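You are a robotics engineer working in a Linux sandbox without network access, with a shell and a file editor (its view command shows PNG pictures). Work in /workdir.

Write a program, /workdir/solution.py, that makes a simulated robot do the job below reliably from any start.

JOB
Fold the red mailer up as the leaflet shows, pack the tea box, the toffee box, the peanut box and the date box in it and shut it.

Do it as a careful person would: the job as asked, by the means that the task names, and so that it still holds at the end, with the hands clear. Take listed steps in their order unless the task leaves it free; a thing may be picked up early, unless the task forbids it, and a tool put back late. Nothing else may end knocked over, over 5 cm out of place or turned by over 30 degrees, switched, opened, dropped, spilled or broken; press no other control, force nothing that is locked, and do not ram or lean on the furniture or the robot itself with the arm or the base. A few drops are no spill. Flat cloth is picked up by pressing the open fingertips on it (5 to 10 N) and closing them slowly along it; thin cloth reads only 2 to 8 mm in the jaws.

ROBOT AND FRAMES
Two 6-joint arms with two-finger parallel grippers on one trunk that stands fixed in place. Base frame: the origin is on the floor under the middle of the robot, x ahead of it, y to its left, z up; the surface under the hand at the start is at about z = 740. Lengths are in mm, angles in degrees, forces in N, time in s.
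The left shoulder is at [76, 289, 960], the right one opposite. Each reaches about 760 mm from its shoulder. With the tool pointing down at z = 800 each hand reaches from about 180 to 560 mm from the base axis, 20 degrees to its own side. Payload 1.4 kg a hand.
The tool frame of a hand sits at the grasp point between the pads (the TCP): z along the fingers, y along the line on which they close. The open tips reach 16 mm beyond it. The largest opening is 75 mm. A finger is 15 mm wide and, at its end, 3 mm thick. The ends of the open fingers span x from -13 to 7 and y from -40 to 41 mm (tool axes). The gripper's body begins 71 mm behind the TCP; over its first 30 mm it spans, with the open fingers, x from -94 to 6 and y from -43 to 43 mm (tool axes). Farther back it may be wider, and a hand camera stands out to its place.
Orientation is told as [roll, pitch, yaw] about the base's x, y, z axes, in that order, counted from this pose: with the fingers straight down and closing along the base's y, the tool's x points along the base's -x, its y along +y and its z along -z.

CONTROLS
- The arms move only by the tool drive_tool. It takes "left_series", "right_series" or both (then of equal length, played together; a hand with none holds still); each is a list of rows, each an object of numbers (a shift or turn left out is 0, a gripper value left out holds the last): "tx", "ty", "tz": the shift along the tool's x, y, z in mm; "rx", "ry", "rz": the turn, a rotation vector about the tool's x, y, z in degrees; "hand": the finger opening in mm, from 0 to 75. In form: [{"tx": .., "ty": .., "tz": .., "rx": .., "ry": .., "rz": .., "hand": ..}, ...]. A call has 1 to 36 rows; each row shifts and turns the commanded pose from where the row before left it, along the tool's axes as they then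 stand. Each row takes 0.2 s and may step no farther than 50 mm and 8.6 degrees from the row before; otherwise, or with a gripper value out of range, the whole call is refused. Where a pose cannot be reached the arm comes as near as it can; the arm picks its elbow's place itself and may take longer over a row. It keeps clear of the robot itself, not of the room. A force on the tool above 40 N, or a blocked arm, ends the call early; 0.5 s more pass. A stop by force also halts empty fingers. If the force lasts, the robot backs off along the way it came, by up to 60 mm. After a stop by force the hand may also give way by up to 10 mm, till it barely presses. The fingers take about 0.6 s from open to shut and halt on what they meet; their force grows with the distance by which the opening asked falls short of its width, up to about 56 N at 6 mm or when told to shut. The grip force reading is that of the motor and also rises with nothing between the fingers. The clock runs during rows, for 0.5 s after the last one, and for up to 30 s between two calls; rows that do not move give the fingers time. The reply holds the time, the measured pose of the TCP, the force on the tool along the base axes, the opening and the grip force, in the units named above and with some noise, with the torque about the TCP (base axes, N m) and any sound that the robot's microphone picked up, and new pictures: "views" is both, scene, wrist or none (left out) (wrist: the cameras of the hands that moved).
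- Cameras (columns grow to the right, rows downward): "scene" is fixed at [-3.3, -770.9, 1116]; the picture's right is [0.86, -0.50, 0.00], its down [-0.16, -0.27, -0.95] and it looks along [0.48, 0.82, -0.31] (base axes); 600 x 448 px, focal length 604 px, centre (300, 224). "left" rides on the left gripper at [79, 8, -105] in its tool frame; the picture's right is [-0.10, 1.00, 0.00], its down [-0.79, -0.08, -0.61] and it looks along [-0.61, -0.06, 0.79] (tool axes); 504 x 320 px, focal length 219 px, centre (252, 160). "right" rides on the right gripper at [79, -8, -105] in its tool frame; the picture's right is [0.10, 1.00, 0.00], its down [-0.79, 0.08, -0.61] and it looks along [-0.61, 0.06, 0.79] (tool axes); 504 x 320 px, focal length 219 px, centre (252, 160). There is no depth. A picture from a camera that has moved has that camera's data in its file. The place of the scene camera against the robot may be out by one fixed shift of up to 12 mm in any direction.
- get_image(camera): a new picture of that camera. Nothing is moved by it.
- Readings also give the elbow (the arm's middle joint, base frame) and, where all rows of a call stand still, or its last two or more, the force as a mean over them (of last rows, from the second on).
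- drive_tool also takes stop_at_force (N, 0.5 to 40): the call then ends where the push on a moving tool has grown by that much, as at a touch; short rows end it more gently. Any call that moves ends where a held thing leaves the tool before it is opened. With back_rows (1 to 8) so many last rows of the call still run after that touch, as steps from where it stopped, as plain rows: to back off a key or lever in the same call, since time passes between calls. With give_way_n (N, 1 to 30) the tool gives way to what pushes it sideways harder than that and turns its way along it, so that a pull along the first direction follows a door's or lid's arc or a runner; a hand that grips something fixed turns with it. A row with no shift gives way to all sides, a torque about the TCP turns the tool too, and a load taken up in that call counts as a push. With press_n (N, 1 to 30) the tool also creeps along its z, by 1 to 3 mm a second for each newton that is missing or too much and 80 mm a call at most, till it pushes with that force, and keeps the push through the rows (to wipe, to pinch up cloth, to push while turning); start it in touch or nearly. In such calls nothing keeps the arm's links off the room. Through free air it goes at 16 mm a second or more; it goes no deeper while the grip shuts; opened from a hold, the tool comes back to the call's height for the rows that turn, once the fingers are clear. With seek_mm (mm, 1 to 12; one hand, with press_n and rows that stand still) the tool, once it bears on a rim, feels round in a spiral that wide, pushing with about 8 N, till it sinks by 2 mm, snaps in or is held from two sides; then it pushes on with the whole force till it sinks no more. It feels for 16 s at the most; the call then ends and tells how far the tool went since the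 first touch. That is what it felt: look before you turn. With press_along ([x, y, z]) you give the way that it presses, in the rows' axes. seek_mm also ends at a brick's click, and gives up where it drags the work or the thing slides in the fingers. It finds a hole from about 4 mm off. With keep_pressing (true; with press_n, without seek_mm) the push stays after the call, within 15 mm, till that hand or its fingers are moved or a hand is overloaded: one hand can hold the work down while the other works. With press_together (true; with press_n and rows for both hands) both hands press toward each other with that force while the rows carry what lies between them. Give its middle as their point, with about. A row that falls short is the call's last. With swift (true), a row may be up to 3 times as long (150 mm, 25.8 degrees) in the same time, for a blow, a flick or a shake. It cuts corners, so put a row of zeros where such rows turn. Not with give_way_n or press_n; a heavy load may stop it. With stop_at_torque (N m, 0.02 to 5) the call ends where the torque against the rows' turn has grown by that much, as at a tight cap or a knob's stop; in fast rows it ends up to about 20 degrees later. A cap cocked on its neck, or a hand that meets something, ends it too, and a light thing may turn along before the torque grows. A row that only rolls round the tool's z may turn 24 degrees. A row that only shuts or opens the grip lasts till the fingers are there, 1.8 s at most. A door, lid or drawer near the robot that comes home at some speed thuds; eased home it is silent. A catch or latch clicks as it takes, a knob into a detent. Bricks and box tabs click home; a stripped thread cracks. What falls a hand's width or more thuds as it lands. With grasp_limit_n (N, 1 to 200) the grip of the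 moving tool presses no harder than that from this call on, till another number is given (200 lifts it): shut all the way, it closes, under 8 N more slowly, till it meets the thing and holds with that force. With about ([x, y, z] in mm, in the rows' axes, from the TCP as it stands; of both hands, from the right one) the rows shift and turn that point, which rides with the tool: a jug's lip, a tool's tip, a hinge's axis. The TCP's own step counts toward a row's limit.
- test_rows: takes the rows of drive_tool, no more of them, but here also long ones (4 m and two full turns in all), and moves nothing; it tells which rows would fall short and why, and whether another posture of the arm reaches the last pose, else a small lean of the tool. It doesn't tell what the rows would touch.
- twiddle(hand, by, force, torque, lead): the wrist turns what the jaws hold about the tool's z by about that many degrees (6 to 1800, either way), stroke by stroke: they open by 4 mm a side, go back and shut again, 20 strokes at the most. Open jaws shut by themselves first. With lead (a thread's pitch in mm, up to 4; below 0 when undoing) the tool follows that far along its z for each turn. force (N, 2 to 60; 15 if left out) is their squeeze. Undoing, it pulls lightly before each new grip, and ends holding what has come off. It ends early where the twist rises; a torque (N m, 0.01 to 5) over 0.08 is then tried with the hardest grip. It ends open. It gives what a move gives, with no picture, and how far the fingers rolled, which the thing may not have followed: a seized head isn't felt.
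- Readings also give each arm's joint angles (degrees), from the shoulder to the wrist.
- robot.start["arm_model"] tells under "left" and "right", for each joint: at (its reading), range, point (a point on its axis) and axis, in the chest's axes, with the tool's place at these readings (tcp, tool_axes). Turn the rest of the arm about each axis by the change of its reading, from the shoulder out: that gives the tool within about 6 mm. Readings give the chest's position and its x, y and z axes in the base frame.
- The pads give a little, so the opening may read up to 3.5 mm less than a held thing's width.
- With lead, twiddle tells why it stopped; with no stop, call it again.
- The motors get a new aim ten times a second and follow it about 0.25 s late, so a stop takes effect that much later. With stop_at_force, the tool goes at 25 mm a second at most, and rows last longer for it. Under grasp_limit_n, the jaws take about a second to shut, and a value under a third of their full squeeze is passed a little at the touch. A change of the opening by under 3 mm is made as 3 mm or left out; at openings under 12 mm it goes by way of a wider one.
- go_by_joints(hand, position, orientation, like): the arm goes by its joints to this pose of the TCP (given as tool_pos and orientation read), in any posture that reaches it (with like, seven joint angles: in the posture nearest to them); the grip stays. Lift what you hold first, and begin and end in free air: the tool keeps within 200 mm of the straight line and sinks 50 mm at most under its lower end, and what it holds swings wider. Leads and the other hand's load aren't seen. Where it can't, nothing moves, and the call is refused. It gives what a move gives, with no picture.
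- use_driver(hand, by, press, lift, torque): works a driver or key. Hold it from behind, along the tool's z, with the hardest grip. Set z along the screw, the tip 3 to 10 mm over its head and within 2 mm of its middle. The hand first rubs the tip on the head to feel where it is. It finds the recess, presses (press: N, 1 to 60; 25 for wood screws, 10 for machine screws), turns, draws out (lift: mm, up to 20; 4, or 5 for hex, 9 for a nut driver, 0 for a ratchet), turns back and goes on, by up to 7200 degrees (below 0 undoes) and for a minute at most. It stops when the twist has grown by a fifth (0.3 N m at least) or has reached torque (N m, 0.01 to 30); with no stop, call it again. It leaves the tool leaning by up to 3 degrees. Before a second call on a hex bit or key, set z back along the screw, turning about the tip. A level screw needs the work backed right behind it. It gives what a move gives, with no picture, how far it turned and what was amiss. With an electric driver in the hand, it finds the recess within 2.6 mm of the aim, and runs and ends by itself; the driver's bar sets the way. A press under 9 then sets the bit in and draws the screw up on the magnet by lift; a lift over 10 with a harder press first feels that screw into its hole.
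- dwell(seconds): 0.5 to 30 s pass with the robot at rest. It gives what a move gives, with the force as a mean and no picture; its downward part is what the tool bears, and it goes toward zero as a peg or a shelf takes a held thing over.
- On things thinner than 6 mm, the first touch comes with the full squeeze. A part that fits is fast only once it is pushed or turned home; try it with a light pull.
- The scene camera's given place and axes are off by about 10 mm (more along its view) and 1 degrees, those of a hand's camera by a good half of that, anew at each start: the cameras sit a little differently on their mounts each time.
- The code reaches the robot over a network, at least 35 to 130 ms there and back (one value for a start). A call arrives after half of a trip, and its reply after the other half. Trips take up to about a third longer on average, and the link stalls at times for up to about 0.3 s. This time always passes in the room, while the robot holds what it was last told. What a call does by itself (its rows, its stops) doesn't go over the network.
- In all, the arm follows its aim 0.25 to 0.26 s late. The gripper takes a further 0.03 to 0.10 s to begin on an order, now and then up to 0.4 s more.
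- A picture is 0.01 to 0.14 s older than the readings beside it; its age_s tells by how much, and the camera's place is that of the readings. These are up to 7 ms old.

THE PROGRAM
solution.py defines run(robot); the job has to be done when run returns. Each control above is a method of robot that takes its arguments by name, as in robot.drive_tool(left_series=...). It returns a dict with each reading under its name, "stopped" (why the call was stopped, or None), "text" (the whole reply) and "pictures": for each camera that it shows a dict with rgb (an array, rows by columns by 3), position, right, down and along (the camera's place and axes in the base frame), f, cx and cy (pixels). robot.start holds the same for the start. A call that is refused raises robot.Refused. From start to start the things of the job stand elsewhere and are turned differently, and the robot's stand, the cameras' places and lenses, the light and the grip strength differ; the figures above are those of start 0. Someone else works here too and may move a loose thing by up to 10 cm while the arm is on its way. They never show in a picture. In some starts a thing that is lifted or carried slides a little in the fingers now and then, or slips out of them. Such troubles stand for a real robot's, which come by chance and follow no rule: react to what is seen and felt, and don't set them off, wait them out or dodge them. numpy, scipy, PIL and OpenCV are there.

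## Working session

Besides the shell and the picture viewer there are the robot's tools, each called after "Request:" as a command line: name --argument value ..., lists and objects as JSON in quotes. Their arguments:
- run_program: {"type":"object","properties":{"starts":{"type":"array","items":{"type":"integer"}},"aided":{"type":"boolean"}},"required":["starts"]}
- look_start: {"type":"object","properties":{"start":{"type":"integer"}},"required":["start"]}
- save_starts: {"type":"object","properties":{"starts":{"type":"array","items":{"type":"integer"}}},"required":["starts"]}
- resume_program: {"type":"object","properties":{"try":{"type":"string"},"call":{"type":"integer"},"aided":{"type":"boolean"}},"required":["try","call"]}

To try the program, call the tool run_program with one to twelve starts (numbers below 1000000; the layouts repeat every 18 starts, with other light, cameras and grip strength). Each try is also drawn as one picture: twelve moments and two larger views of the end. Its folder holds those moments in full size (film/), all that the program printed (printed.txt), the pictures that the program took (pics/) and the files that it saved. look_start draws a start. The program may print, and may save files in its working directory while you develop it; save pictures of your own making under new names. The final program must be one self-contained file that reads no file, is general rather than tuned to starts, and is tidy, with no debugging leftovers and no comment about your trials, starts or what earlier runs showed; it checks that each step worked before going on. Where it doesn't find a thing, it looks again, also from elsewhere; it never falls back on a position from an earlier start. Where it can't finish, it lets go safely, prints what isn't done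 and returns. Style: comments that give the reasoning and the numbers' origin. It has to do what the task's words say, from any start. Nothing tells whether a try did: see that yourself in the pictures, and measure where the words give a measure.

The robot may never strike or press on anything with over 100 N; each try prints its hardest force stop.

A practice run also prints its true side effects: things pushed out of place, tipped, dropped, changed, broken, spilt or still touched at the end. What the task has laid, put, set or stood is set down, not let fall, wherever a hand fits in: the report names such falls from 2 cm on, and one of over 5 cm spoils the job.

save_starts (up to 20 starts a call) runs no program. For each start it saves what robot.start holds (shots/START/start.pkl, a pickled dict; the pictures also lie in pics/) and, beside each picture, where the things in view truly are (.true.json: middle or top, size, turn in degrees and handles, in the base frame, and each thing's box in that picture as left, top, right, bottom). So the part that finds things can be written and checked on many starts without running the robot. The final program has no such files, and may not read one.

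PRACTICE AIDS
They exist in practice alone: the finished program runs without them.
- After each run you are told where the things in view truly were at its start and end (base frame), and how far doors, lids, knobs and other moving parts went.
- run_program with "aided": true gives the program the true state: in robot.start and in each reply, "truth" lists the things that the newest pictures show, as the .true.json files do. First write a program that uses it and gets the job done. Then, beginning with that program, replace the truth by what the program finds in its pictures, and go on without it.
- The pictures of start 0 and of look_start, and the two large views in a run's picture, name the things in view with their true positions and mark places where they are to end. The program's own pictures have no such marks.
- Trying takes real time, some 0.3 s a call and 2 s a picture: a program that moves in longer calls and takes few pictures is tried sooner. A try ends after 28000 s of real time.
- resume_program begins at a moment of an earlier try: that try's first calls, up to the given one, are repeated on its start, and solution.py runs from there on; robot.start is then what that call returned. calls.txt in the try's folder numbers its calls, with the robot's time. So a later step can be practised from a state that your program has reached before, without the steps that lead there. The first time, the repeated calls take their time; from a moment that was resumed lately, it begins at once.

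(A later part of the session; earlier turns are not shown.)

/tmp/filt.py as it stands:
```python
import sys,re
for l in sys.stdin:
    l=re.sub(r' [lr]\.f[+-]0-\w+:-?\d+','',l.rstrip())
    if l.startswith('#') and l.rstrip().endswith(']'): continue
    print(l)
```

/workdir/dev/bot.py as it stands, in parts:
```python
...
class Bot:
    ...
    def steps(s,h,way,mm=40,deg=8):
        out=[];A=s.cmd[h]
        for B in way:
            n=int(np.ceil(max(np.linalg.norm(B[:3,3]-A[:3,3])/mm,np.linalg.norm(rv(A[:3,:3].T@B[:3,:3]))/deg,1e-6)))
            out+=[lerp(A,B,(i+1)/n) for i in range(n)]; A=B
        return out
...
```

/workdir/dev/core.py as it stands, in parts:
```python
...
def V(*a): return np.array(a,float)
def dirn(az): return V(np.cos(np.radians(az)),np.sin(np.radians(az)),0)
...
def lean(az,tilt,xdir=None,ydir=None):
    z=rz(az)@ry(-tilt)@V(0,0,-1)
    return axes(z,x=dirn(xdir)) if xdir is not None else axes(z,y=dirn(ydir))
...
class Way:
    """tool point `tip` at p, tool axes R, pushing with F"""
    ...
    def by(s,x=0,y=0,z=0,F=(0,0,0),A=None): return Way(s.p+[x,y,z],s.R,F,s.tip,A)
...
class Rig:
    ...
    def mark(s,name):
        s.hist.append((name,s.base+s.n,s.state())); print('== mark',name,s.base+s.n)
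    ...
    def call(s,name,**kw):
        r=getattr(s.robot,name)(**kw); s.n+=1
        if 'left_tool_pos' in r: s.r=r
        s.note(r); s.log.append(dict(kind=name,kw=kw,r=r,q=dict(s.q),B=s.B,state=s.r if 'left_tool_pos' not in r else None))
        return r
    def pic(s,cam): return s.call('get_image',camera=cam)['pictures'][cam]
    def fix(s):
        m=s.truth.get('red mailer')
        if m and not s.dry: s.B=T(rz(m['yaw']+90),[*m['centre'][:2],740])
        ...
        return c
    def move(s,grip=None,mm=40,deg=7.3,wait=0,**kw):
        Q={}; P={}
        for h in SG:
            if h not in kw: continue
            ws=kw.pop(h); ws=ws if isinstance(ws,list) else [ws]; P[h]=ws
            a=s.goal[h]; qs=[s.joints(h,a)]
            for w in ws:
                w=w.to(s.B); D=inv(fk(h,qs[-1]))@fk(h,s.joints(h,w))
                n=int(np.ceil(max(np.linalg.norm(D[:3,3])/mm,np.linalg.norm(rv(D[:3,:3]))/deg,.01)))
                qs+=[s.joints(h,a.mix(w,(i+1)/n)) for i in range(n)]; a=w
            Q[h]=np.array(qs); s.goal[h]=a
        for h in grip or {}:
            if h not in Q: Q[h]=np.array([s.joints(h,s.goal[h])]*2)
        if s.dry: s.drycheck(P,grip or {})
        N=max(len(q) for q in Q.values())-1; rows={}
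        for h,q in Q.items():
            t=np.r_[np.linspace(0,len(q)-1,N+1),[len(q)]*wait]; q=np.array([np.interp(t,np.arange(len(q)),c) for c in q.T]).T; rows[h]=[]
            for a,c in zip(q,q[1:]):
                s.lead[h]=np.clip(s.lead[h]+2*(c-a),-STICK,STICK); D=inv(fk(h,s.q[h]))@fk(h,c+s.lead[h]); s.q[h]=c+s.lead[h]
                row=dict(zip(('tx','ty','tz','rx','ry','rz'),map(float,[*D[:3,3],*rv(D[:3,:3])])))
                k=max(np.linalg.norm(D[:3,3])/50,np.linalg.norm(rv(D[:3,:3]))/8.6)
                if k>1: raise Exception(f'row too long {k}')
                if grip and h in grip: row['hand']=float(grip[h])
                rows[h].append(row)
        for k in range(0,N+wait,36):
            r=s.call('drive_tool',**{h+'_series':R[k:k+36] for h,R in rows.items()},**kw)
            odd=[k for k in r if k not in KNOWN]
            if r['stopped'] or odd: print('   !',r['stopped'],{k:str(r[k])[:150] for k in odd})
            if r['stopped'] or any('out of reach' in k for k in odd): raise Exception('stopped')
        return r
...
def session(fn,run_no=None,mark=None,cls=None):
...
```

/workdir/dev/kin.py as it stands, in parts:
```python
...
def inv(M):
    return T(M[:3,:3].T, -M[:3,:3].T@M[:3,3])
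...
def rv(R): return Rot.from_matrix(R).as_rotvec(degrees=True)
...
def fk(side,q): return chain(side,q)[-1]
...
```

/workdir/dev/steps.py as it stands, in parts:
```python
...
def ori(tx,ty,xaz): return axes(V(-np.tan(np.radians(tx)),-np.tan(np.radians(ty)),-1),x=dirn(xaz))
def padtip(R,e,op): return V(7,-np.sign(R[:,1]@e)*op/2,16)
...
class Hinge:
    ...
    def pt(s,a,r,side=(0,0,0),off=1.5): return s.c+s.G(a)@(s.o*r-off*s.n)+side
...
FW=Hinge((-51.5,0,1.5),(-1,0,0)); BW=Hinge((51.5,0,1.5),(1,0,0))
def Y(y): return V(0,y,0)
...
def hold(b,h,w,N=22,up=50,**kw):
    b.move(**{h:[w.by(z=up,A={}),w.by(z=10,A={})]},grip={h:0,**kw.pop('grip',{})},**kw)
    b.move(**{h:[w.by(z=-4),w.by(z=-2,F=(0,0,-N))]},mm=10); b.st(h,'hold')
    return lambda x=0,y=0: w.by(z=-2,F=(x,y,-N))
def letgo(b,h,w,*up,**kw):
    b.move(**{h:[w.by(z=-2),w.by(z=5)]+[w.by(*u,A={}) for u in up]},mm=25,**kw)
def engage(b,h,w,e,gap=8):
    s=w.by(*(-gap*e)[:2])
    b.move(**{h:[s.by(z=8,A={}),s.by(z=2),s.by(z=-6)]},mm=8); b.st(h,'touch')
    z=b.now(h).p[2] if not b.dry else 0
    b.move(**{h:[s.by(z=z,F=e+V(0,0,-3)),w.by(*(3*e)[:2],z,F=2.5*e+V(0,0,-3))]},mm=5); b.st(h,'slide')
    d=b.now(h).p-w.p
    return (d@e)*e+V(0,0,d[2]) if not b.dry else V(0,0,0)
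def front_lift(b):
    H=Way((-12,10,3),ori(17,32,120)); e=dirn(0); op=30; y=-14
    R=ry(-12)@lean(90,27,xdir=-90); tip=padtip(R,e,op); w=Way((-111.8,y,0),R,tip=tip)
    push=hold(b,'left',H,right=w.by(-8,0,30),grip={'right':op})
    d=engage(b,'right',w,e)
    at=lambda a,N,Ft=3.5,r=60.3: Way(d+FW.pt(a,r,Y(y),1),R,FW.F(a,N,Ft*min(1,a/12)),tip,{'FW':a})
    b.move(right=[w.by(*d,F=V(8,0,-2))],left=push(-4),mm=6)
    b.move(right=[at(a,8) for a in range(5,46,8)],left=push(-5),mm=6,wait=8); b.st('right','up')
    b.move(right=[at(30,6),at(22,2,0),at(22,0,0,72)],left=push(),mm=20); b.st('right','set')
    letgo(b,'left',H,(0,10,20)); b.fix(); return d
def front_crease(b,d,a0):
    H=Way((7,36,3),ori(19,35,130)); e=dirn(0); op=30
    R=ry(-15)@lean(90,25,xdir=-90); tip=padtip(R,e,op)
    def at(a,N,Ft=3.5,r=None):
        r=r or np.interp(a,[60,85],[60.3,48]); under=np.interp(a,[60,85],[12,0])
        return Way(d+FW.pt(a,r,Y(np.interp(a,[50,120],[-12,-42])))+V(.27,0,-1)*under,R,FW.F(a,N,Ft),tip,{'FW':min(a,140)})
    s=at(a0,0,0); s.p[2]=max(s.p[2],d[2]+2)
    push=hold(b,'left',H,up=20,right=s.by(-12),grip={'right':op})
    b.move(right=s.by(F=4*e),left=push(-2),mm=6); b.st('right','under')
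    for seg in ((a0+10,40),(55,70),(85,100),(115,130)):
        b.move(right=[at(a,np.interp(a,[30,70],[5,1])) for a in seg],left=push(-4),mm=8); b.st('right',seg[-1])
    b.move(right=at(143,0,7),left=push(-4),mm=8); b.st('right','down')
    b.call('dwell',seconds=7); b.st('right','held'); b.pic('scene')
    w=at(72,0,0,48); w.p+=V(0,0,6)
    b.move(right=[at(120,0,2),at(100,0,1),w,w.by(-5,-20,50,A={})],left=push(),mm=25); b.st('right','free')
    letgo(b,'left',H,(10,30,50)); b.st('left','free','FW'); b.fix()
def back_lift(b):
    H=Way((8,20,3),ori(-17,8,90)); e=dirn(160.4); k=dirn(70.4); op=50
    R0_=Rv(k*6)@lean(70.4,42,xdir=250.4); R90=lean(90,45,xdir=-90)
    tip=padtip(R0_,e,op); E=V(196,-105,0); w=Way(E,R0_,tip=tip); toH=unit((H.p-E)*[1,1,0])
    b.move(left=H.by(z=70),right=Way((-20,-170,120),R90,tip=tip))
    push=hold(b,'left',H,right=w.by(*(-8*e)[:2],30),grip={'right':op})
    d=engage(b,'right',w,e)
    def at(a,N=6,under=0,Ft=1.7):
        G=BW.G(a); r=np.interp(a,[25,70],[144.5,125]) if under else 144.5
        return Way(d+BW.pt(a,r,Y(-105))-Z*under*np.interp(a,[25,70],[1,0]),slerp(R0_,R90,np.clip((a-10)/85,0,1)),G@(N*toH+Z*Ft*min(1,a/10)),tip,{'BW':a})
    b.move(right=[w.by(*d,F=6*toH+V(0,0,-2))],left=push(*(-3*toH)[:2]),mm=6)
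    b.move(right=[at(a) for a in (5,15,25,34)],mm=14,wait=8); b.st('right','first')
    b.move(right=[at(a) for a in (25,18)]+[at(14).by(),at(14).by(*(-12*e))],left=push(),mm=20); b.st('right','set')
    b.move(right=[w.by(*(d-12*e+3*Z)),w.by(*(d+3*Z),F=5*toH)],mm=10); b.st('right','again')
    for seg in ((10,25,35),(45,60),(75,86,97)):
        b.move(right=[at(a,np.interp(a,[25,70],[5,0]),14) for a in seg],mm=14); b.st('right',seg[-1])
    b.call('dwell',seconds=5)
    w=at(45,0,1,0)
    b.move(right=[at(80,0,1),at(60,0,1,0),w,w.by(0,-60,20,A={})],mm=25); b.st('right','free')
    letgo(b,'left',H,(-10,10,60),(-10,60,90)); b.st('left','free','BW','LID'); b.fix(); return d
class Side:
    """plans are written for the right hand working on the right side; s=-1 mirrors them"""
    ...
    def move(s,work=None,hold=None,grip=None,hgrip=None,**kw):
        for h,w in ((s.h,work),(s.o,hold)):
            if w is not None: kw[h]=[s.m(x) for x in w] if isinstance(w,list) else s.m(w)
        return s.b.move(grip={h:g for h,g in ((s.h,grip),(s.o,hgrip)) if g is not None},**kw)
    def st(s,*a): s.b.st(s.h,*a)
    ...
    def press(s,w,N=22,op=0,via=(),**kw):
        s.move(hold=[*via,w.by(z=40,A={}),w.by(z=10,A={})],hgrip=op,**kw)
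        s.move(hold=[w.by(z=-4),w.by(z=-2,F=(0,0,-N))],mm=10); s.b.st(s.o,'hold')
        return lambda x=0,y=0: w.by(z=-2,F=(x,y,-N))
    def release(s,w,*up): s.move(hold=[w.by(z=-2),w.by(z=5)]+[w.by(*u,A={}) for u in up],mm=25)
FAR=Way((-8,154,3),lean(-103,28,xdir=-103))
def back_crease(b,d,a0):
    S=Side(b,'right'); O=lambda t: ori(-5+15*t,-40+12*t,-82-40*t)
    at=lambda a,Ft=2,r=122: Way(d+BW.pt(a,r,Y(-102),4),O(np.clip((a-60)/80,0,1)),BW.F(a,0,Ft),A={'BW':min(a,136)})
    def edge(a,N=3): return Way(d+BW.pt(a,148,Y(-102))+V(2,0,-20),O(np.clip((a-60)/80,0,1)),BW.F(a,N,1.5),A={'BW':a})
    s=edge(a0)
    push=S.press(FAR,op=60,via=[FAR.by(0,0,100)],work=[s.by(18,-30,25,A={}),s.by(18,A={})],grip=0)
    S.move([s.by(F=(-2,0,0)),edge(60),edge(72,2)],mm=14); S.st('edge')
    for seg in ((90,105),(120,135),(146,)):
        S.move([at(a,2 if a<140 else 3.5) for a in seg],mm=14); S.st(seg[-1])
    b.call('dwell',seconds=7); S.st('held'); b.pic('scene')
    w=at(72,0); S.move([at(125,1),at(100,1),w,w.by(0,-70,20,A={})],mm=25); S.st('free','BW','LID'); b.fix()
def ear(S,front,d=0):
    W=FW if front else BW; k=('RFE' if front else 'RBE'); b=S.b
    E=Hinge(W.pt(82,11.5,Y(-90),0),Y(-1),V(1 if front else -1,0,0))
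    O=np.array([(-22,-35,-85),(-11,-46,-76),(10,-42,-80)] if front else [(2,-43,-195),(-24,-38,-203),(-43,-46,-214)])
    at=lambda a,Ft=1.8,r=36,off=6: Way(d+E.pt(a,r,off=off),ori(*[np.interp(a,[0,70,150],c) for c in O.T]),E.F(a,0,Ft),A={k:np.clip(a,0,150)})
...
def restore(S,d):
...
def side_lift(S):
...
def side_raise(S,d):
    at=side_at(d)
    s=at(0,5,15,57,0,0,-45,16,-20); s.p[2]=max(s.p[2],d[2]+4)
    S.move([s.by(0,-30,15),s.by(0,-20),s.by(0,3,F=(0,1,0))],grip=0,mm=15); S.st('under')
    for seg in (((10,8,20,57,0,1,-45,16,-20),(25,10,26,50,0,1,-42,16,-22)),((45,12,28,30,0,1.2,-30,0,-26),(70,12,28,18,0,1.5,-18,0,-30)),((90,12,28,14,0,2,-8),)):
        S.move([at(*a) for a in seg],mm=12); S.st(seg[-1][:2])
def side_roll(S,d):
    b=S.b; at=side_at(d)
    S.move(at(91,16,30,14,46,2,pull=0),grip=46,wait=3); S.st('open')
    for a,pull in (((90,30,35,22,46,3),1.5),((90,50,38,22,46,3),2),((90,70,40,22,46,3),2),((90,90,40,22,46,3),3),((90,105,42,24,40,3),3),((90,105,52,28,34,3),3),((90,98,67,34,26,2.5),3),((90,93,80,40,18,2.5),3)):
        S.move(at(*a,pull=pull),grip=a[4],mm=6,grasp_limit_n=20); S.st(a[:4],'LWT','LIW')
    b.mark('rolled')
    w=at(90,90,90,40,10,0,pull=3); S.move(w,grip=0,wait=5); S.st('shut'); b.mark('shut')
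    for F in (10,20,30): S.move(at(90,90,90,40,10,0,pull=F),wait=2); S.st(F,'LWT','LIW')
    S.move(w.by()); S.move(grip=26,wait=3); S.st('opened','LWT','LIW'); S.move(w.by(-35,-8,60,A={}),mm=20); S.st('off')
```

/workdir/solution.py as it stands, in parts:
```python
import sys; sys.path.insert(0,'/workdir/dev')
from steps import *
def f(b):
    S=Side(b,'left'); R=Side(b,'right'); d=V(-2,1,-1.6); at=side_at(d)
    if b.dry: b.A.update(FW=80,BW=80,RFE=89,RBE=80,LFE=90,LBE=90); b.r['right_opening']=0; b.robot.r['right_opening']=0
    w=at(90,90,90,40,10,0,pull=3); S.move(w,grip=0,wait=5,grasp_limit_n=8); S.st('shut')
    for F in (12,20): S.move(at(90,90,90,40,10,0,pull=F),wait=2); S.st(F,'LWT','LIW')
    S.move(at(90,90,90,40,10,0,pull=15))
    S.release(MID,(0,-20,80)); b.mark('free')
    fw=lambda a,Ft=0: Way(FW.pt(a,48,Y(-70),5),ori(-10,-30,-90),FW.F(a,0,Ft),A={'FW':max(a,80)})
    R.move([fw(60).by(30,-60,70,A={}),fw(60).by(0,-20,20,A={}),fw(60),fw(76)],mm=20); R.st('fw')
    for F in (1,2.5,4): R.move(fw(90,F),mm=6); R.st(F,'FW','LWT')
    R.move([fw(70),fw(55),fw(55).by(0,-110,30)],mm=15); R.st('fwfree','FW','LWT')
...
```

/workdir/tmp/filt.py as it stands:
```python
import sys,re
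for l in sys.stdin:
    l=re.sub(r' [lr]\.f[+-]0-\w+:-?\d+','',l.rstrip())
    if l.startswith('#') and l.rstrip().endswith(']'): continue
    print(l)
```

```bash
cd /workdir && cat runs/029_start17/solution.py runs/030_start17/solution.py runs/032_start17/solution.py runs/033_start17/solution.py | grep -v import; cat runs/029_start17/out.txt runs/030_start17/out.txt | cut -c1-130
```

```text
def f(b):
    d=front_lift(b); front_crease(b,d,b.A.get('FW',18)); b.mark('front')
    if b.dry: b.A['FW']=85
    back_lift(b); b.mark('backlift')
run=session(f,23,'canon')
def f(b):
    d=V(0,0,-3)
    back_crease(b,d,46); b.mark('back')
    if b.dry: b.A['BW']=82
    S=Side(b,'right'); ear(S,0,d)
    if b.dry: b.A['RBE']=80
    ear(S,1,d); b.pic('scene'); b.pic('right'); b.mark('ears')
run=session(f,29,'backlift')
def f(b):
    d=V(0,0,-2); b.A['BW']=80
    S=Side(b,'right'); ear(S,0,d)
    S.move(Way((-20,-190,90),ori(-10,-35,-130)))
    ear(S,1,d); b.pic('scene'); b.mark('rears')
    S.move(Way((-20,-190,110),ori(-10,-30,-160)))
    S.release(FAR,(0,20,80)); b.fix()
    S=Side(b,'left'); S.press(FAR,op=60,via=[FAR.by(0,0,100)])
    ear(S,0,d); S.move(Way((-20,-190,90),ori(-10,-35,-130))); ear(S,1,d); b.pic('scene'); b.mark('ears')
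run=session(f,30,'back')
def f(b):
    d=V(0,0,-2); S=Side(b,'left'); restore(S,d)
    S.move(Way((-30,-200,110),ori(-25,-15,-160))); S.release(FAR,(0,20,100)); b.fix(); b.mark('restored')
    d=side_lift(S); b.mark('lifted'); side_roll(S,d); b.pic('left'); b.mark('side')
run=session(f,32,'ears')
4 hold l [-12.7  12.4  -0.4] F [  0.2  -0.2 -21.3] op0 [411, 7, 741] -90.0  
5 touch r [-122.1  -14.2   -4.2] F [ 0.6  0.6 -1.7] op30 [411, 7, 741] -90.0  
6 slide r [-110.4  -17.2   -4.5] F [ 2.7  0.6 -3.6] op29 [411, 7, 741] -90.0  
8 up r [-97.4 -17.4  31.2] F [ 7.3 -1.3  1.3] op30 [411, 7, 741] -90.0  FW=34
9 set r [-122.3  -15.4   20.7] F [ 0.6 -0.2  0.6] op30 [411, 7, 741] -90.0  FW=15
12 hold l [ 7.1 38.7 -1.3] F [ -0.1  -0.3 -21.6] op0 [411, 7, 741] -90.0  FW=7
13 under r [-105.4  -11.6    0.5] F [ 4.5  0.6 -1.9] op30 [412, 7, 741] -90.0  FW=11
14 40 r [-97.4 -11.7  21. ] F [ 5.7 -0.2  0.2] op30 [412, 7, 741] -90.0  FW=30
15 70 r [-75.6 -12.   43.1] F [ 5.2 -1.1 -0.7] op30 [412, 7, 741] -90.0  FW=60
16 100 r [-49.7 -19.4  46.2] F [ 3.9 -2.9  0. ] op30 [412, 7, 741] -90.0  FW=89
17 130 r [-28.4 -28.7  36. ] F [ 3.1 -2.3 -2.2] op30 [412, 7, 741] -90.0  FW=121
18 down r [-18.3 -30.   28.7] F [ 5.2 -1.8 -5.4] op30 [412, 7, 741] -90.0  FW=136 LFE=-3 RFE=-3
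19 held r [-18.3 -30.   28.8] F [ 5.2 -1.8 -5.5] op30 [412, 7, 741] -90.0  LFE=-4 RFE=-4
21 free r [-69.1 -41.   92.5] F [-0.2 -0.2  0.2] op30 [412, 7, 741] -90.0  FW=80 LFE=-1 RFE=-1
22 free l [16.8 66.9 52.7] F [ 0.1 -0.3 -0.3] op0 [412, 7, 742] -90.0  FW=80
== mark front 22
25 hold l [ 0.7 23.7 -1.6] F [  0.3   0.1 -21.9] op0 [412, 7, 741] -90.0  
26 touch r [ 201.8 -108.3   -3.6] F [ 0.3  0.2 -0.6] op49 [412, 7, 741] -90.0  
27 slide r [ 194.9 -106.5   -4.3] F [-2.4  1.3 -3.6] op50 [412, 7, 741] -90.0  
29 first r [ 169.2 -104.6   73. ] F [-5.3  3.  -0.3] op50 [412, 7, 741] -90.0  BW=23 LID=13
30 set r [ 202.6 -107.9   32.1] F [-0.4 -0.4  1.2] op50 [412, 7, 741] -90.0  BW=5 LID=-0
31 again r [ 193.  -101.7    3. ] F [-3.1  2.9 -1.6] op50 [412, 7, 741] -90.0  
32 35 r [ 172.  -103.3   69.1] F [-4.6  1.7 -0.8] op50 [412, 7, 741] -90.0  BW=25 LID=11
33 60 r [ 129.2 -104.6  113.2] F [-3.2  0.7 -1.1] op50 [411, 7, 741] -90.0  BW=51
34 97 r [  44.4 -104.   125.2] F [-2.9 -0.3 -0.3] op50 [411, 7, 741] -90.0  BW=90 LID=6 TF=-3
36 free r [ 148.  -165.   109.8] F [-0.1 -0.   0.2] op50 [411, 7, 741] -90.0  BW=46 LID=1
37 free l [-1.7 80.  93.7] F [ 0.5 -0.1 -1.2] op0 [412, 7, 741] -90.0  BW=46 LID=1
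== mark backlift 37
== mark end 37
39 hold l [-10.  156.    0.4] F [  0.3  -0.1 -21.3] op60 [412, 6, 742] -90.0  BW=46 FW=80 LFE=-1 LID=1 RFE=-1 RLW=1 TF=-1
40 edge r [  92.  -104.1  114.7] F [-0.9  0.6 -2.2] op0 [412, 6, 742] -90.0  LID=3
41 105 r [  16.3 -105.   113.3] F [-1.2  0.1  1. ] op0 [412, 6, 742] -90.0  LID=5 RLW=8
42 135 r [ -36.7 -104.7   85. ] F [-0.9  0.1 -0.1] op0 [412, 6, 742] -90.0  RLW=7
43 146 r [ -48.8 -104.5   67.4] F [-2.   0.2 -2.3] op0 [412, 6, 742] -90.0  LBE=-3 RBE=-3 RLW=14
44 held r [ -49.5 -104.8   67.5] F [-1.9  0.2 -2.4] op0 [412, 6, 742] -90.0  LBE=-7 RBE=-7 RLW=11
46 free r [  92.3 -173.   134.1] F [ 0.1  0.3 -0.5] op0 [412, 6, 742] -90.0  BW=46 LBE=-1 LID=5 RBE=-1
== mark back 46
48 40 r [  50.  -136.4   31.9] F [ 0.6  7.2 -5.3] op0 [412, 6, 741] -90.0  RBE=24
49 80 r [ 21.6 -94.4  33.4] F [ 0.   1.1 -0.2] op0 [413, 7, 742] -90.0  RBE=92
50 120 r [ 29.  -69.1  33.4] F [ 0.8  0.7 -0.6] op0 [413, 7, 742] -90.0  BW=71 RBE=126
51 150 r [ 50.6 -51.1  40.3] F [ 0.7  0.2 -0.3] op0 [413, 7, 742] -90.0  BW=64 LID=1 RBE=154
52 held r [ 50.8 -51.1  40.4] F [ 0.7  0.3 -0.3] op0 [413, 7, 742] -90.0  
53 free r [  26.5 -148.9   58. ] F [-0.  -0.1  0.4] op0 [413, 7, 742] -90.0  RBE=92
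55 40 r [ -37.8 -118.6   27.9] F [ 1.6  1.3 -0.5] op0 [413, 7, 742] -90.0  RFE=15
56 80 r [ -43.5 -100.1   22.8] F [ 3.2  2.3 -1.4] op0 [413, 7, 742] -90.0  RFE=10
57 120 r [-43.5 -77.3  24.7] F [ 1.4  1.7 -0.8] op0 [413, 7, 742] -90.0  FW=110 RFE=7 ROW=-1
58 150 r [-59.8 -60.6  25.8] F [ 0.5  0.4 -0.3] op0 [413, 7, 742] -90.0  FW=102 RFE=3 ROW=0
59 held r [-59.8 -60.7  25.7] F [ 0.6  0.5 -0.2] op0 [413, 7, 742] -90.0  
60 free r [ -26.8 -149.3   58.2] F [ 0.6  0.9 -1.8] op0 [416, 6, 742] -89.0  RFE=0
== mark ears 62
== mark end 62
```

```bash
cd /workdir && python3 - <<'E'
s=open('dev/steps.py').read()
i=s.index('def front_lift'); j=s.index('def back_lift')
s=s[:i]+'''def front_lift(b):
    H=Way((-12,10,3),ori(17,32,120)); e=dirn(0); op=30; y=-14
    R=ry(-12)@lean(90,27,xdir=-90); tip=padtip(R,e,op); w=Way((-111.8,y,0),R,tip=tip)
    push=hold(b,'left',H,right=w.by(-8,0,30),grip={'right':op})
    d=engage(b,'right',w,e)
    at=lambda a,N,Ft=3.5,r=60.3: Way(d+FW.pt(a,r,Y(y),1),R,FW.F(a,N,Ft*min(1,a/12)),tip,{'FW':a})
    b.move(right=[w.by(*d,F=V(8,0,-2))],left=push(-4),mm=6)
    b.move(right=[at(a,8) for a in range(5,46,8)],left=push(-5),mm=6,wait=8); b.st('right','up')
    b.move(right=[at(30,6),at(22,2,0),at(22,0,0,72)],left=push(),mm=20); b.st('right','set')
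    s=fedge(d,15,0,0); s.p[2]=max(s.p[2],d[2]+3)
    b.move(right=s.by(-30,0,35),grip={'right':0}); b.move(right=[s.by(-16),s.by(F=(1.5,0,0))],mm=12); b.st('right','under')
    for seg in ((25,40),(55,70,84)):
        b.move(right=[fedge(d,a,np.interp(a,[20,70],[3,1]),3.5) for a in seg],left=push(-4),mm=8); b.st('right',seg[-1])
    w=fedge(d,36,0,0); b.move(right=[fedge(d,60,1,1),w,w.by(-8,-30,40,A={})],left=push(),mm=20); b.st('right','free','FW')
    letgo(b,'left',H,(0,10,40)); b.fix(); return d
def fedge(d,a,N,Ft):
    return Way(d+FW.pt(a,60.3,Y(-55))+V(-3,0,-14),ori(-10,-30,-90),FW.F(a,N,Ft),A={'FW':a})
def front_crease(b,d,a0):
    S=Side(b,'right')
    at=lambda a,Ft=3.5: Way(d+FW.pt(a,47,Y(-55),4),ori(*[np.interp(a,[90,150],c) for c in ((-10,-8),(-30,-15),(-90,-100))]),FW.F(a,0,Ft),A={'FW':min(a,155)})
    s=fedge(d,a0,0,0)
    S.move([s.by(20,-90,60,A={}),s.by(-14,-20,30,A={}),s.by(-14,A={})],grip=0)
    S.move([s.by(F=(1,0,0)),fedge(d,65,1,2),fedge(d,80,1,3.5)],mm=12); S.st('edge')
    for seg in ((100,115),(130,)): S.move([at(a,4.5) for a in seg],mm=10); S.st(seg[-1])
    for a,F in ((145,8),(155,11),(158,14)): S.move(at(a,F),mm=8); S.st(F,'FW')
    b.call('dwell',seconds=5); S.st('held','FW')
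    w=at(72,0); S.move([at(140,4),at(120,2),at(100,1),w,w.by(-5,-60,40,A={})],mm=20); S.st('free','FW'); b.fix()
'''+s[j:]
i=s.index('def back_crease'); j=s.index('def ear')
s=s[:i]+'''def back_crease(b,d,a0):
    S=Side(b,'right'); O=lambda t: ori(-5+10*t,-40+20*t,-82-30*t)
    def at(a,Ft=2,t=None,drag=0):
        t=np.clip((a-100)/35,0,1) if t is None else t
        return Way(d+BW.pt(a,122-42*t,Y(-102+36*t),4),O(np.clip((a-60)/80,0,1)),BW.F(a,drag,Ft)+Y(drag),A={'BW':min(a,155)})
    def edge(a,N=3): return Way(d+BW.pt(a,148,Y(-102))+V(2,0,-20),O(np.clip((a-60)/80,0,1)),BW.F(a,N,1.5),A={'BW':a})
    s=edge(a0)
    push=S.press(FAR,op=60,via=[FAR.by(0,0,100)],work=[s.by(18,-30,25,A={}),s.by(18,A={})],grip=0)
    S.move([s.by(F=(-2,0,0)),edge(60),edge(72,2)],mm=14); S.st('edge')
    S.move([at(90),at(102)],mm=14); S.st(102)
    for a in (115,128,138): S.move(at(a,2.5,drag=2),mm=12); S.st(a,'BW')
    for a,F in ((148,5),(156,7),(158,9)): S.move(at(a,F),mm=8); S.st(F,'BW')
    b.call('dwell',seconds=5); S.st('held','BW')
    w=at(72,0,0); S.move([at(140,2),at(120,1,.8,-1),at(100,.5,.3,-.5),at(88,0,0),w,w.by(0,-70,20,A={})],mm=20); S.st('free','BW','LID'); b.fix()
'''+s[j:]
open('dev/steps.py','w').write(s)
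open('solution.py','w').write('''import sys; sys.path.insert(0,'/workdir/dev')
from steps import *
def f(b):
    d=front_lift(b); b.mark('frontlift')
    if b.dry: b.A['FW']=45
    fw=b.A['FW']; back_lift(b); b.mark('backlift')
    d=V(0,0,-3); back_crease(b,d,46); b.mark('back')
    if b.dry: b.A['BW']=88
    front_crease(b,d,fw); b.mark('front')
    if b.dry: b.A['FW']=88
run=session(f,23,'canon')
''')
E
./dry | python3 tmp/filt.py | tail -40
```

```text
# {'BW': 90} [  55.5 -102.   120.5] r.f+3-TF:2
# {'BW': 100} [ 36.4 -91.2 106.9] r.f+1-LID:3 r.f+1-RLW:-5 r.body-TF:0
# {'BW': 88} [  59.8 -102.   120.3] r.f+3-TF:3
dry time 113
```

Request:
resume_program --try "023_start17" --call 2 --aided true

```text
start 17: the program ran to its end; ended at 121 s after 49 calls; force stops 0; side effects: favour left side is still touched; favour left roll is still touched; favour left inner is still touched; picture: runs/038_start17/film.png
truly, at the start (base frame, mm): red mailer middle [432.0, 25.0, 741.0], turned -90.0 degrees; tea box middle [442.0, 459.0, 749.0], turned -10.0 degrees; red mailer inside top [436.0, 25.0, 743.0], turned -90.0 degrees; toffee box middle [561.0, 333.0, 749.0], turned 17.0 degrees; peanut box middle [483.0, -364.0, 749.0], turned -113.0 degrees; date box middle [665.0, -302.0, 749.0], turned 169.0 degrees; red mailer left front ear middle [352.0, 137.0, 741.0], turned to -0.0 degrees (shut 90.0, open 0.0); red mailer front wall middle [351.0, 25.0, 741.0], turned to 0.0 degrees (shut 90.0, open 0.0); red mailer left outer wall middle [433.0, 149.0, 741.0], turned to -0.0 degrees (shut 90.0, open 0.0); red mailer left wall top middle [433.0, 182.0, 741.0], turned to -0.0 degrees (shut 90.0, open 0.0); red mailer left inner wall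 middle [433.0, 215.0, 741.0], turned to -0.0 degrees (shut 90.0, open 0.0); red mailer left back ear middle [513.0, 137.0, 741.0], turned to 0.0 degrees (shut 90.0, open 0.0); red mailer right front ear middle [351.0, -88.0, 741.0], turned to -0.0 degrees (shut 90.0, open 0.0); red mailer back wall middle [514.0, 24.0, 741.0], turned to -0.0 degrees (shut 90.0, open 0.0); red mailer right outer wall middle [432.0, -99.0, 741.0], turned to -0.0 degrees (shut 90.0, open 0.0); red mailer left lid wing middle [595.0, 128.0, 741.0], turned to 0.0 degrees (shut 90.0, open 0.0)
truly, at the end (base frame, mm): red mailer middle [415.0, 7.0, 742.0], turned -89.0 degrees; tea box middle [442.0, 459.0, 749.0], turned -10.0 degrees; red mailer inside top [419.0, 7.0, 743.0], turned -89.0 degrees; toffee box middle [561.0, 333.0, 749.0], turned 17.0 degrees; peanut box middle [483.0, -364.0, 749.0], turned -113.0 degrees; date box middle [665.0, -302.0, 749.0], turned 169.0 degrees; red mailer left wall top middle [411.0, 165.0, 741.0], turned to 0.1 degrees (shut 90.0, open 0.0); red mailer left inner wall middle [411.0, 197.0, 741.0], turned to -0.0 degrees (shut 90.0, open 0.0); red mailer left outer wall middle [412.0, 131.0, 741.0], turned to -0.0 degrees (shut 90.0, open 0.0); red mailer left front ear middle [356.0, 117.0, 770.0], turned to -9.1 degrees (shut 90.0, open 0.0); red mailer right front ear middle [361.0, -107.0, 770.0], turned to -9.1 degrees (shut 90.0, open 0.0); red mailer left back ear middle [471.0, 120.0, 770.0], turned to -11.6 degrees (shut 90.0, open 0.0); red mailer left lid wing middle [470.0, 112.0, 852.0], turned to 0.0 degrees (shut 90.0, open 0.0); red mailer right outer wall middle [419.0, -117.0, 742.0], turned to 0.0 degrees (shut 90.0, open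 0.0); red mailer right wall top middle [419.0, -151.0, 742.0], turned to 0.0 degrees (shut 90.0, open 0.0); red mailer front wall middle [362.0, 5.0, 772.0], turned to 86.0 degrees (shut 90.0, open 0.0)
truly, parts that move: red mailer left front ear turns from 90 (shut) to 0 (open) degrees: -0 at the start, -24.4 to -0 on the way, -9.1 at the end; red mailer front wall turns from 90 (shut) to 0 (open) degrees: 0 at the start, 0 to 147.2 on the way, 86 at the end; red mailer left outer wall turns from 90 (shut) to 0 (open) degrees: -0 at the start, -0.1 to 0.1 on the way, -0 at the end; red mailer left wall top turns from 90 (shut) to 0 (open) degrees: -0 at the start, -0.1 to 0.1 on the way, 0.1 at the end; red mailer left inner wall turns from 90 (shut) to 0 (open) degrees: -0 at the start, -0 to 0.2 on the way, -0 at the end; red mailer left back ear turns from 90 (shut) to 0 (open) degrees: 0 at the start, -27.5 to 0 on the way, -11.6 at the end; red mailer right front ear turns from 90 (shut) to 0 (open) degrees: -0 at the start, -24.4 to -0 on the way, -9.1 at the end; red mailer back wall turns from 90 (shut) to 0 (open) degrees: -0 at the start, -0 to 147.8 on the way, 86.1 at the end
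```

```bash
cd /workdir && ./o
```

```text
4 hold l [-12.6  12.9  -0.5] F [  0.1  -0.4 -21.7] op0 [411, 7, 741] -90.0  
5 touch r [-121.8  -14.6   -4.6] F [ 0.4  0.4 -1.1] op30 [411, 7, 741] -90.0  
6 slide r [-110.5  -16.2   -4.1] F [ 2.7  0.4 -3.8] op29 [411, 7, 741] -90.0  
8 up r [-97.  -16.4  32.5] F [ 7.2 -1.5  1.4] op30 [411, 7, 741] -90.0  FW=34
9 set r [-120.3  -16.    21.8] F [ 0.5  0.2 -0.3] op30 [411, 7, 741] -90.0  FW=15
11 under r [-111.8  -55.2   -1. ] F [1.4 0.1 0.5] op0 [411, 7, 741] -90.0  FW=13
12 40 r [-101.7  -54.8   21.1] F [ 4.2 -0.1  0.8] op0 [411, 7, 741] -90.0  FW=34
13 84 r [-70.6 -56.   44.7] F [ 6.1  1.3 -5.1] op0 [411, 7, 741] -90.0  FW=72
14 free r [-111.8  -85.8   57.1] F [-0.1 -0.2  0.4] op0 [411, 7, 741] -90.0  FW=35
== mark frontlift 15
18 hold l [ 1.1 22.6 -1.6] F [  0.5   0.2 -22.6] op0 [411, 7, 741] -90.0  
19 touch r [ 201.6 -109.2   -4.5] F [-0.   0.1  0. ] op50 [411, 7, 741] -90.0  
20 slide r [ 192.9 -106.4   -5.2] F [-2.5  1.1 -3.6] op50 [411, 7, 741] -90.0  
22 first r [ 169.4 -104.7   72.9] F [-5.3  3.2 -1.1] op51 [411, 7, 741] -90.0  BW=22 LID=13 RLW=12
23 set r [ 200.3 -107.6   29.3] F [ 0.  -0.1  0.1] op50 [411, 7, 741] -90.0  BW=5 LID=-0 RLW=1
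24 again r [ 192.  -101.5    1.5] F [-2.9  3.2 -3. ] op51 [411, 7, 741] -90.0  RLW=0
25 35 r [ 170.5 -102.7   70. ] F [-4.4  1.8 -0.9] op51 [411, 7, 741] -90.0  BW=26 LID=11 RLW=6
26 60 r [ 128.  -104.3  113.2] F [-3.6  0.5 -0.3] op50 [411, 7, 741] -90.0  BW=51
27 97 r [  43.4 -103.9  122.4] F [-2.3  0.3 -0.9] op50 [411, 7, 741] -90.0  BW=91 LID=5 RLW=7 TF=-3
29 free r [ 147.1 -165.4  112.4] F [-0.   0.3 -0.3] op50 [411, 7, 741] -90.0  BW=47 LID=1 RLW=2
30 free l [-1.7 80.1 94. ] F [ 0.6 -0.2 -0.9] op0 [411, 6, 741] -90.0  BW=46 LID=1
== mark backlift 30
32 hold l [-10.9 155.9   0.1] F [  0.3  -0.  -21.3] op60 [411, 6, 742] -90.0  TF=-1
33 edge r [  93.6 -104.8  116.6] F [-1.   0.7 -2.1] op0 [411, 6, 742] -90.0  BW=75 LID=3
34 102 r [  23.9 -104.9  113.2] F [-1.1  0.9 -0.4] op0 [411, 6, 742] -90.0  BW=102 LID=5 RLW=8
35 115 r [  5.8 -83.3  90.3] F [-1.2  0.7 -0.8] op0 [411, 6, 742] -90.0  BW=118 RLW=3
36 128 r [  3.7 -64.6  68.6] F [-1.   0.4 -1.4] op0 [411, 6, 742] -90.0  BW=126 RLW=2
37 138 r [  5.  -55.7  54.4] F [-1.4  0.1 -1.4] op0 [411, 6, 742] -90.0  BW=133 LID=4
38 5 r [ -4.  -57.2  47. ] F [-3.4 -1.  -4.9] op0 [411, 6, 742] -90.0  BW=140 LBE=-6 LID=6 RBE=-6
39 7 r [ -7.6 -57.3  41.7] F [-3.6 -0.5 -9. ] op0 [411, 6, 742] -90.0  BW=144 LBE=-14 LID=10 RBE=-14
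40 9 r [ -9.3 -57.3  39.2] F [ -4.   -0.4 -11.1] op0 [411, 6, 742] -90.0  BW=146 LBE=-19 RBE=-19
41 held r [-10.7 -57.5  37.3] F [-4.  -0.8 -9.7] op0 [411, 6, 742] -90.0  BW=148 LBE=-28 LID=8 RBE=-28
42 free r [  92.8 -172.6  133.4] F [ 0.2  0.2 -0.1] op0 [411, 6, 742] -90.0  BW=87 LBE=-12 LID=8 RBE=-12
== mark back 42
44 edge r [-62.  -57.4  44.6] F [ 3.   0.6 -0.7] op0 [415, 7, 742] -89.0  BW=88 FW=75
45 115 r [-32.7 -57.1  43.6] F [ 3.8  0.5 -2.3] op0 [415, 7, 742] -89.0  BW=86 FW=106
46 130 r [-21.9 -56.9  37.8] F [ 2.9  0.1 -2.3] op0 [415, 7, 741] -89.0  FW=123
47 8 r [-13.1 -56.7  30. ] F [ 4.3  0.3 -6.7] op0 [415, 7, 741] -89.0  FW=138 LFE=-4 RFE=-3
48 11 r [-11.7 -57.   27.2] F [  5.6   0.7 -13. ] op0 [415, 7, 741] -89.0  FW=141 LFE=-8 RFE=-8
49 14 r [-10.1 -57.3  25.3] F [  5.9   0.6 -15.4] op0 [415, 7, 741] -89.0  FW=144 LFE=-14 RFE=-14
50 held r [ -8.9 -57.1  23.5] F [  5.6   0.5 -14.7] op0 [415, 7, 741] -89.0  FW=147 LFE=-24 RFE=-24
51 free r [ -74.  -116.    82.6] F [ 0.5  0.8 -1.8] op0 [415, 7, 742] -89.0  FW=86 LFE=-9 RFE=-9
== mark front 51
== mark end 51
```

```bash
cd /workdir && python3 - <<'E'
s=open('dev/steps.py').read()
s=s.replace("for F in (10,20,30): S.move(at(90,90,90,40,10,0,pull=F),wait=2); S.st(F,'LWT','LIW')","for F in (10,18): S.move(at(90,90,90,40,10,0,pull=F),wait=2); S.st(F,'LWT','LIW')")
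open('dev/steps.py','w').write(s)
open('solution.py','w').write('''import sys; sys.path.insert(0,'/workdir/dev')
from steps import *
def f(b):
    d=V(0,0,-2)
    S=Side(b,'right'); S.move(Way((-20,-190,90),ori(-10,-35,-130))); ear(S,0,d)
    S.move(Way((-20,-190,90),ori(-10,-35,-130)))
    ear(S,1,d); b.mark('rears')
    S.move(Way((-20,-190,110),ori(-10,-30,-160)))
    S.release(FAR,(0,20,80)); b.fix()
    S=Side(b,'left'); S.press(FAR,op=60,via=[FAR.by(0,0,100)])
    ear(S,0,d); S.move(Way((-20,-190,90),ori(-10,-35,-130))); ear(S,1,d); b.mark('ears')
    restore(S,d)
    S.move(Way((-30,-200,110),ori(-25,-15,-160))); S.release(FAR,(0,20,100)); b.fix(); b.mark('restored')
    d=side_lift(S); b.mark('lifted'); side_raise(S,d); b.mark('raised'); side_roll(S,d); b.pic('left'); b.mark('side')
run=session(f,38,'front')
''')
E
./dry | python3 tmp/filt.py | tail -40
```

```text
# {'RBE': np.int64(150)} [ 29.9 -61.8  10.9] r.body-RLW:3
# {'RFE': np.int64(120)} [-18.9 -77.2  10.9] r.f+1-RFE:-2
# {'RFE': np.int64(135)} [-23.4 -68.8  10.9] r.f+1-RFE:-2
# {'RFE': np.int64(150)} [-29.9 -61.8  10.9] r.f+1-RFE:-1
# {'RFE': np.int64(130)} [-21.7 -71.5  10.9] r.f+1-RFE:-2
# {'LBE': np.int64(150)} [29.9 61.8 10.9] l.body-LLW:4
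# {'LFE': np.int64(120)} [-18.9  77.2  10.9] l.f-1-LFE:-2
# {'LFE': np.int64(135)} [-23.4  68.8  10.9] l.f-1-LFE:-2
# {'LFE': np.int64(150)} [-29.9  61.8  10.9] l.f-1-LFE:-1
# {'LFE': np.int64(130)} [-21.7  71.5  10.9] l.f-1-LFE:-2
# {'BW': np.int64(72)} [123.  102.   98.4] l.f-4-TF:3
# {'BW': np.int64(72)} [ 93.  102.  114.3] l.f-1-LLW:-1
# {'BW': np.int64(92)} [ 47.  102.  121.5] l.f-1-LLW:1
# {'BW': np.int64(78)} [ 80.8 102.  118. ] l.f-1-LLW:1
# {'LOW': 90, 'LWT': 90, 'LIW': 90} [-8.  84.  22.6] l.f-1-LFE:-2 l.f-1-LWT:-5 l.f-1-LIW:-6
# {'LOW': 90, 'LWT': 90, 'LIW': 90} [-8.  84.  22.6] l.f-1-LFE:-2 l.f-1-LWT:-5 l.f-1-LIW:-6
Exception row too long 1.046267936398062 ['f:14', 'side_roll:170', 'move:85', 'move:99']
dry time 141
```

```bash
cd /workdir && python3 - <<'E'
s=open('dev/core.py').read()
s=s.replace("N=max(len(q) for q in Q.values())-1; rows={}","""N=max(len(q) for q in Q.values())-1; rows={}
        for h,q in Q.items():
            for a,c in zip(q,q[1:]):
                D=inv(fk(h,a))@fk(h,c); N=max(N,int(np.ceil((len(q)-1)*max(np.linalg.norm(D[:3,3])/42,np.linalg.norm(rv(D[:3,:3]))/6.6))))""")
s=s.replace("mm=40,deg=7.3,","mm=40,deg=6.5,")
open('dev/core.py','w').write(s)
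E
./dry | python3 tmp/filt.py | tail -3
```

```text
# {'LOW': 90, 'LWT': 90, 'LIW': 90} [-8.  84.  22.6] l.f-1-LFE:-2 l.f-1-LWT:-5 l.f-1-LIW:-6
# {'LOW': 90, 'LWT': 90, 'LIW': 90} [-8.  84.  22.6] l.f-1-LFE:-2 l.f-1-LWT:-5 l.f-1-LIW:-6
dry time 151
```

Request:
resume_program --try "038_start17" --call 51 --aided true

```text
start 17: the program ran to its end; ended at 231 s after 43 calls; force stops 0; side effects: none; picture: runs/039_start17/film.png
truly, at the start (base frame, mm): red mailer middle [432.0, 25.0, 741.0], turned -90.0 degrees; tea box middle [442.0, 459.0, 749.0], turned -10.0 degrees; red mailer inside top [436.0, 25.0, 743.0], turned -90.0 degrees; toffee box middle [561.0, 333.0, 749.0], turned 17.0 degrees; peanut box middle [483.0, -364.0, 749.0], turned -113.0 degrees; date box middle [665.0, -302.0, 749.0], turned 169.0 degrees; red mailer left front ear middle [352.0, 137.0, 741.0], turned to -0.0 degrees (shut 90.0, open 0.0); red mailer front wall middle [351.0, 25.0, 741.0], turned to 0.0 degrees (shut 90.0, open 0.0); red mailer left outer wall middle [433.0, 149.0, 741.0], turned to -0.0 degrees (shut 90.0, open 0.0); red mailer left wall top middle [433.0, 182.0, 741.0], turned to -0.0 degrees (shut 90.0, open 0.0); red mailer left inner wall middle [433.0, 215.0, 741.0], turned to -0.0 degrees (shut 90.0, open 0.0); red mailer left back ear middle [513.0, 137.0, 741.0], turned to 0.0 degrees (shut 90.0, open 0.0); red mailer right front ear middle [351.0, -88.0, 741.0], turned to -0.0 degrees (shut 90.0, open 0.0); red mailer back wall middle [514.0, 24.0, 741.0], turned to -0.0 degrees (shut 90.0, open 0.0); red mailer right outer wall middle [432.0, -99.0, 741.0], turned to -0.0 degrees (shut 90.0, open 0.0); red mailer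 left lid wing middle [595.0, 128.0, 741.0], turned to 0.0 degrees (shut 90.0, open 0.0)
truly, at the end (base frame, mm): red mailer middle [416.0, 7.0, 741.0], turned -89.0 degrees; tea box middle [442.0, 459.0, 749.0], turned -10.0 degrees; red mailer inside top [420.0, 7.0, 743.0], turned -89.0 degrees; toffee box middle [561.0, 333.0, 749.0], turned 17.0 degrees; peanut box middle [483.0, -364.0, 749.0], turned -113.0 degrees; date box middle [665.0, -302.0, 749.0], turned 169.0 degrees; red mailer right front ear middle [387.0, -84.0, 772.0], turned to 90.6 degrees (shut 90.0, open 0.0); red mailer right back ear middle [449.0, -86.0, 772.0], turned to 80.5 degrees (shut 90.0, open 0.0); red mailer left inner wall middle [412.0, 198.0, 742.0], turned to -0.0 degrees (shut 90.0, open 0.0); red mailer front wall middle [362.0, 6.0, 772.0], turned to 86.4 degrees (shut 90.0, open 0.0); red mailer back wall middle [469.0, 8.0, 772.0], turned to 86.2 degrees (shut 90.0, open 0.0); red mailer left wall top middle [412.0, 165.0, 742.0], turned to 0.0 degrees (shut 90.0, open 0.0); red mailer right outer wall middle [418.0, -117.0, 742.0], turned to 0.2 degrees (shut 90.0, open 0.0); red mailer right lid wing middle [475.0, -96.0, 852.0], turned to 1.4 degrees (shut 90.0, open 0.0); red mailer lid middle [473.0, 8.0, 852.0], turned to 1.4 degrees (shut 90.0, open 0.0); red mailer left outer wall middle [413.0, 131.0, 742.0], turned to 0.1 degrees (shut 90.0, open 0.0)
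truly, parts that move: red mailer left front ear turns from 90 (shut) to 0 (open) degrees: -0 at the start, -24.4 to 154.7 on the way, 88.4 at the end; red mailer front wall turns from 90 (shut) to 0 (open) degrees: 0 at the start, 0 to 147.2 on the way, 86.4 at the end; red mailer left outer wall turns from 90 (shut) to 0 (open) degrees: -0 at the start, -0.1 to 0.1 on the way, 0.1 at the end; red mailer left wall top turns from 90 (shut) to 0 (open) degrees: -0 at the start, -0.1 to 0.1 on the way, 0 at the end; red mailer left inner wall turns from 90 (shut) to 0 (open) degrees: -0 at the start, -0 to 0.2 on the way, -0 at the end; red mailer left back ear turns from 90 (shut) to 0 (open) degrees: 0 at the start, -27.5 to 148.7 on the way, 84.5 at the end; red mailer right front ear turns from 90 (shut) to 0 (open) degrees: -0 at the start, -24.4 to 158.7 on the way, 90.6 at the end; red mailer back wall turns from 90 (shut) to 0 (open) degrees: -0 at the start, -0 to 147.8 on the way, 86.2 at the end
```

```bash
cd /workdir && ./o | cut -c1-130
```

```text
53 behind r [  77.2 -125.1   12.8] F [ 0.  -0.1 -0.3] op0 [415, 7, 742] -89.0  BW=85 FW=85 LBE=-12 LFE=-9 LID=8 RBE=-12 RFE=-9 RLW
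54 40 r [  31.5 -119.9   11.2] F [-1.   0.8  0.2] op0 [415, 7, 742] -89.0  FW=86 RBE=46
55 80 r [  18.2 -100.6   12.4] F [ 0.1  1.8 -0.5] op0 [415, 7, 742] -89.0  RBE=81
56 120 r [ 21.4 -76.3  14.2] F [ 1.   1.7 -0.4] op0 [415, 7, 742] -89.0  BW=82 RBE=116
57 150 r [ 32.8 -64.6  13.3] F [ 1.9  2.3 -0.8] op0 [415, 7, 742] -89.0  BW=76 RBE=142
58 held r [ 32.8 -64.6  13.4] F [ 1.9  2.3 -0.8] op0 [415, 7, 742] -89.0  
59 free r [  22.6 -149.7   42.3] F [ 0.5  1.1 -0.8] op0 [415, 7, 742] -89.0  RBE=81
61 behind r [ -78.  -125.9   10.9] F [-0.2 -0.2  0.6] op0 [415, 7, 742] -89.0  
62 40 r [ -34.3 -121.2   12.3] F [1.1 0.9 0.4] op0 [415, 7, 742] -89.0  FW=91 RFE=28
63 80 r [ -19.5 -102.2   11.5] F [ 0.8  2.4 -1.4] op0 [415, 7, 742] -89.0  FW=89 RFE=80
64 120 r [-21.9 -73.8  13.1] F [-0.3  1.1 -0.5] op0 [415, 7, 742] -89.0  FW=80 RFE=129
65 150 r [-37.8 -61.7  10.2] F [-0.6  0.8 -0.4] op0 [415, 7, 742] -89.0  FW=78 RFE=159
66 held r [-37.6 -61.7  10.4] F [-0.7  0.9 -0.4] op0 [415, 7, 742] -89.0  
67 free r [ -20.5 -148.8   42. ] F [ 1.   1.3 -1.8] op0 [415, 7, 742] -89.0  RFE=91
== mark rears 67
71 hold r [ -11.3 -158.4   -1.9] F [ -0.    1.2 -22.5] op60 [415, 7, 742] -89.0  BW=75
72 behind l [ 76.5 123.9  11.9] F [-0.1  0.7  0.1] op0 [415, 7, 742] -89.0  BW=76
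73 40 l [ 34.3 118.9  12.8] F [-1.3 -0.7 -0.5] op0 [415, 7, 742] -89.0  BW=84 LBE=40
74 80 l [18.4 98.5 13.2] F [-0.6 -0.5  0.2] op0 [415, 7, 742] -89.0  LBE=80
75 120 l [20.9 75.  13.2] F [ 0.4 -0.7  0.1] op0 [415, 7, 742] -89.0  LBE=117
76 150 l [31.9 62.4 12.5] F [ 1.5 -1.4 -0.7] op0 [415, 7, 742] -89.0  BW=77 LBE=149
77 held l [31.5 61.9 12.4] F [ 1.4 -0.9 -0.2] op0 [415, 7, 742] -89.0  
78 free l [ 22.4 147.5  40.8] F [0.3 0.1 0.3] op0 [415, 7, 742] -89.0  BW=76 LBE=84
80 behind l [-76.8 125.9  10.3] F [-0.4  0.4  1.3] op0 [415, 7, 742] -89.0  
81 40 l [-34.7 119.1  11.5] F [ 2.  -1.1 -0.6] op0 [415, 7, 742] -89.0  FW=91 LFE=36
82 80 l [-17.1  98.4  12.9] F [ 0.2 -0.9  0.1] op0 [415, 7, 742] -89.0  FW=89 LFE=86
83 120 l [-20.7  73.2  12.9] F [-0.3 -0.9 -0. ] op0 [415, 7, 742] -89.0  FW=82 LFE=126
84 150 l [-36.5  60.7  10.7] F [-0.5 -0.9 -0.7] op0 [415, 7, 742] -89.0  FW=79 LFE=155
85 held l [-36.5  60.7  11. ] F [-0.5 -0.9 -0.8] op0 [415, 7, 742] -89.0  
86 free l [-19.9 146.8  42. ] F [-0.5  0.9  1.6] op0 [415, 7, 742] -89.0  LFE=88
== mark ears 86
87 fw l [-52.4  68.8  47.9] F [ 1.1 -0.3 -0.5] op0 [415, 7, 742] -89.0  FW=93
90 bw l [ 44.6 102.7 120.1] F [-0.4 -0.4 -0.7] op0 [415, 7, 742] -89.0  BW=93 FW=88 LID=3 LLW=5
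91 restored l [107.5 181.4 121.7] F [ 0.2 -0.3 -1.2] op0 [415, 7, 742] -89.0  BW=87 FW=86 LLW=1
== mark restored 93
   ! stopped in row 29 (right hand): the arm was blocked (forearm on something outside); the commanded pose is now the measured on
Exception stopped ['f:14', 'side_lift:139', 'press:89', 'move:85', 'move:109']
== mark end 94
```

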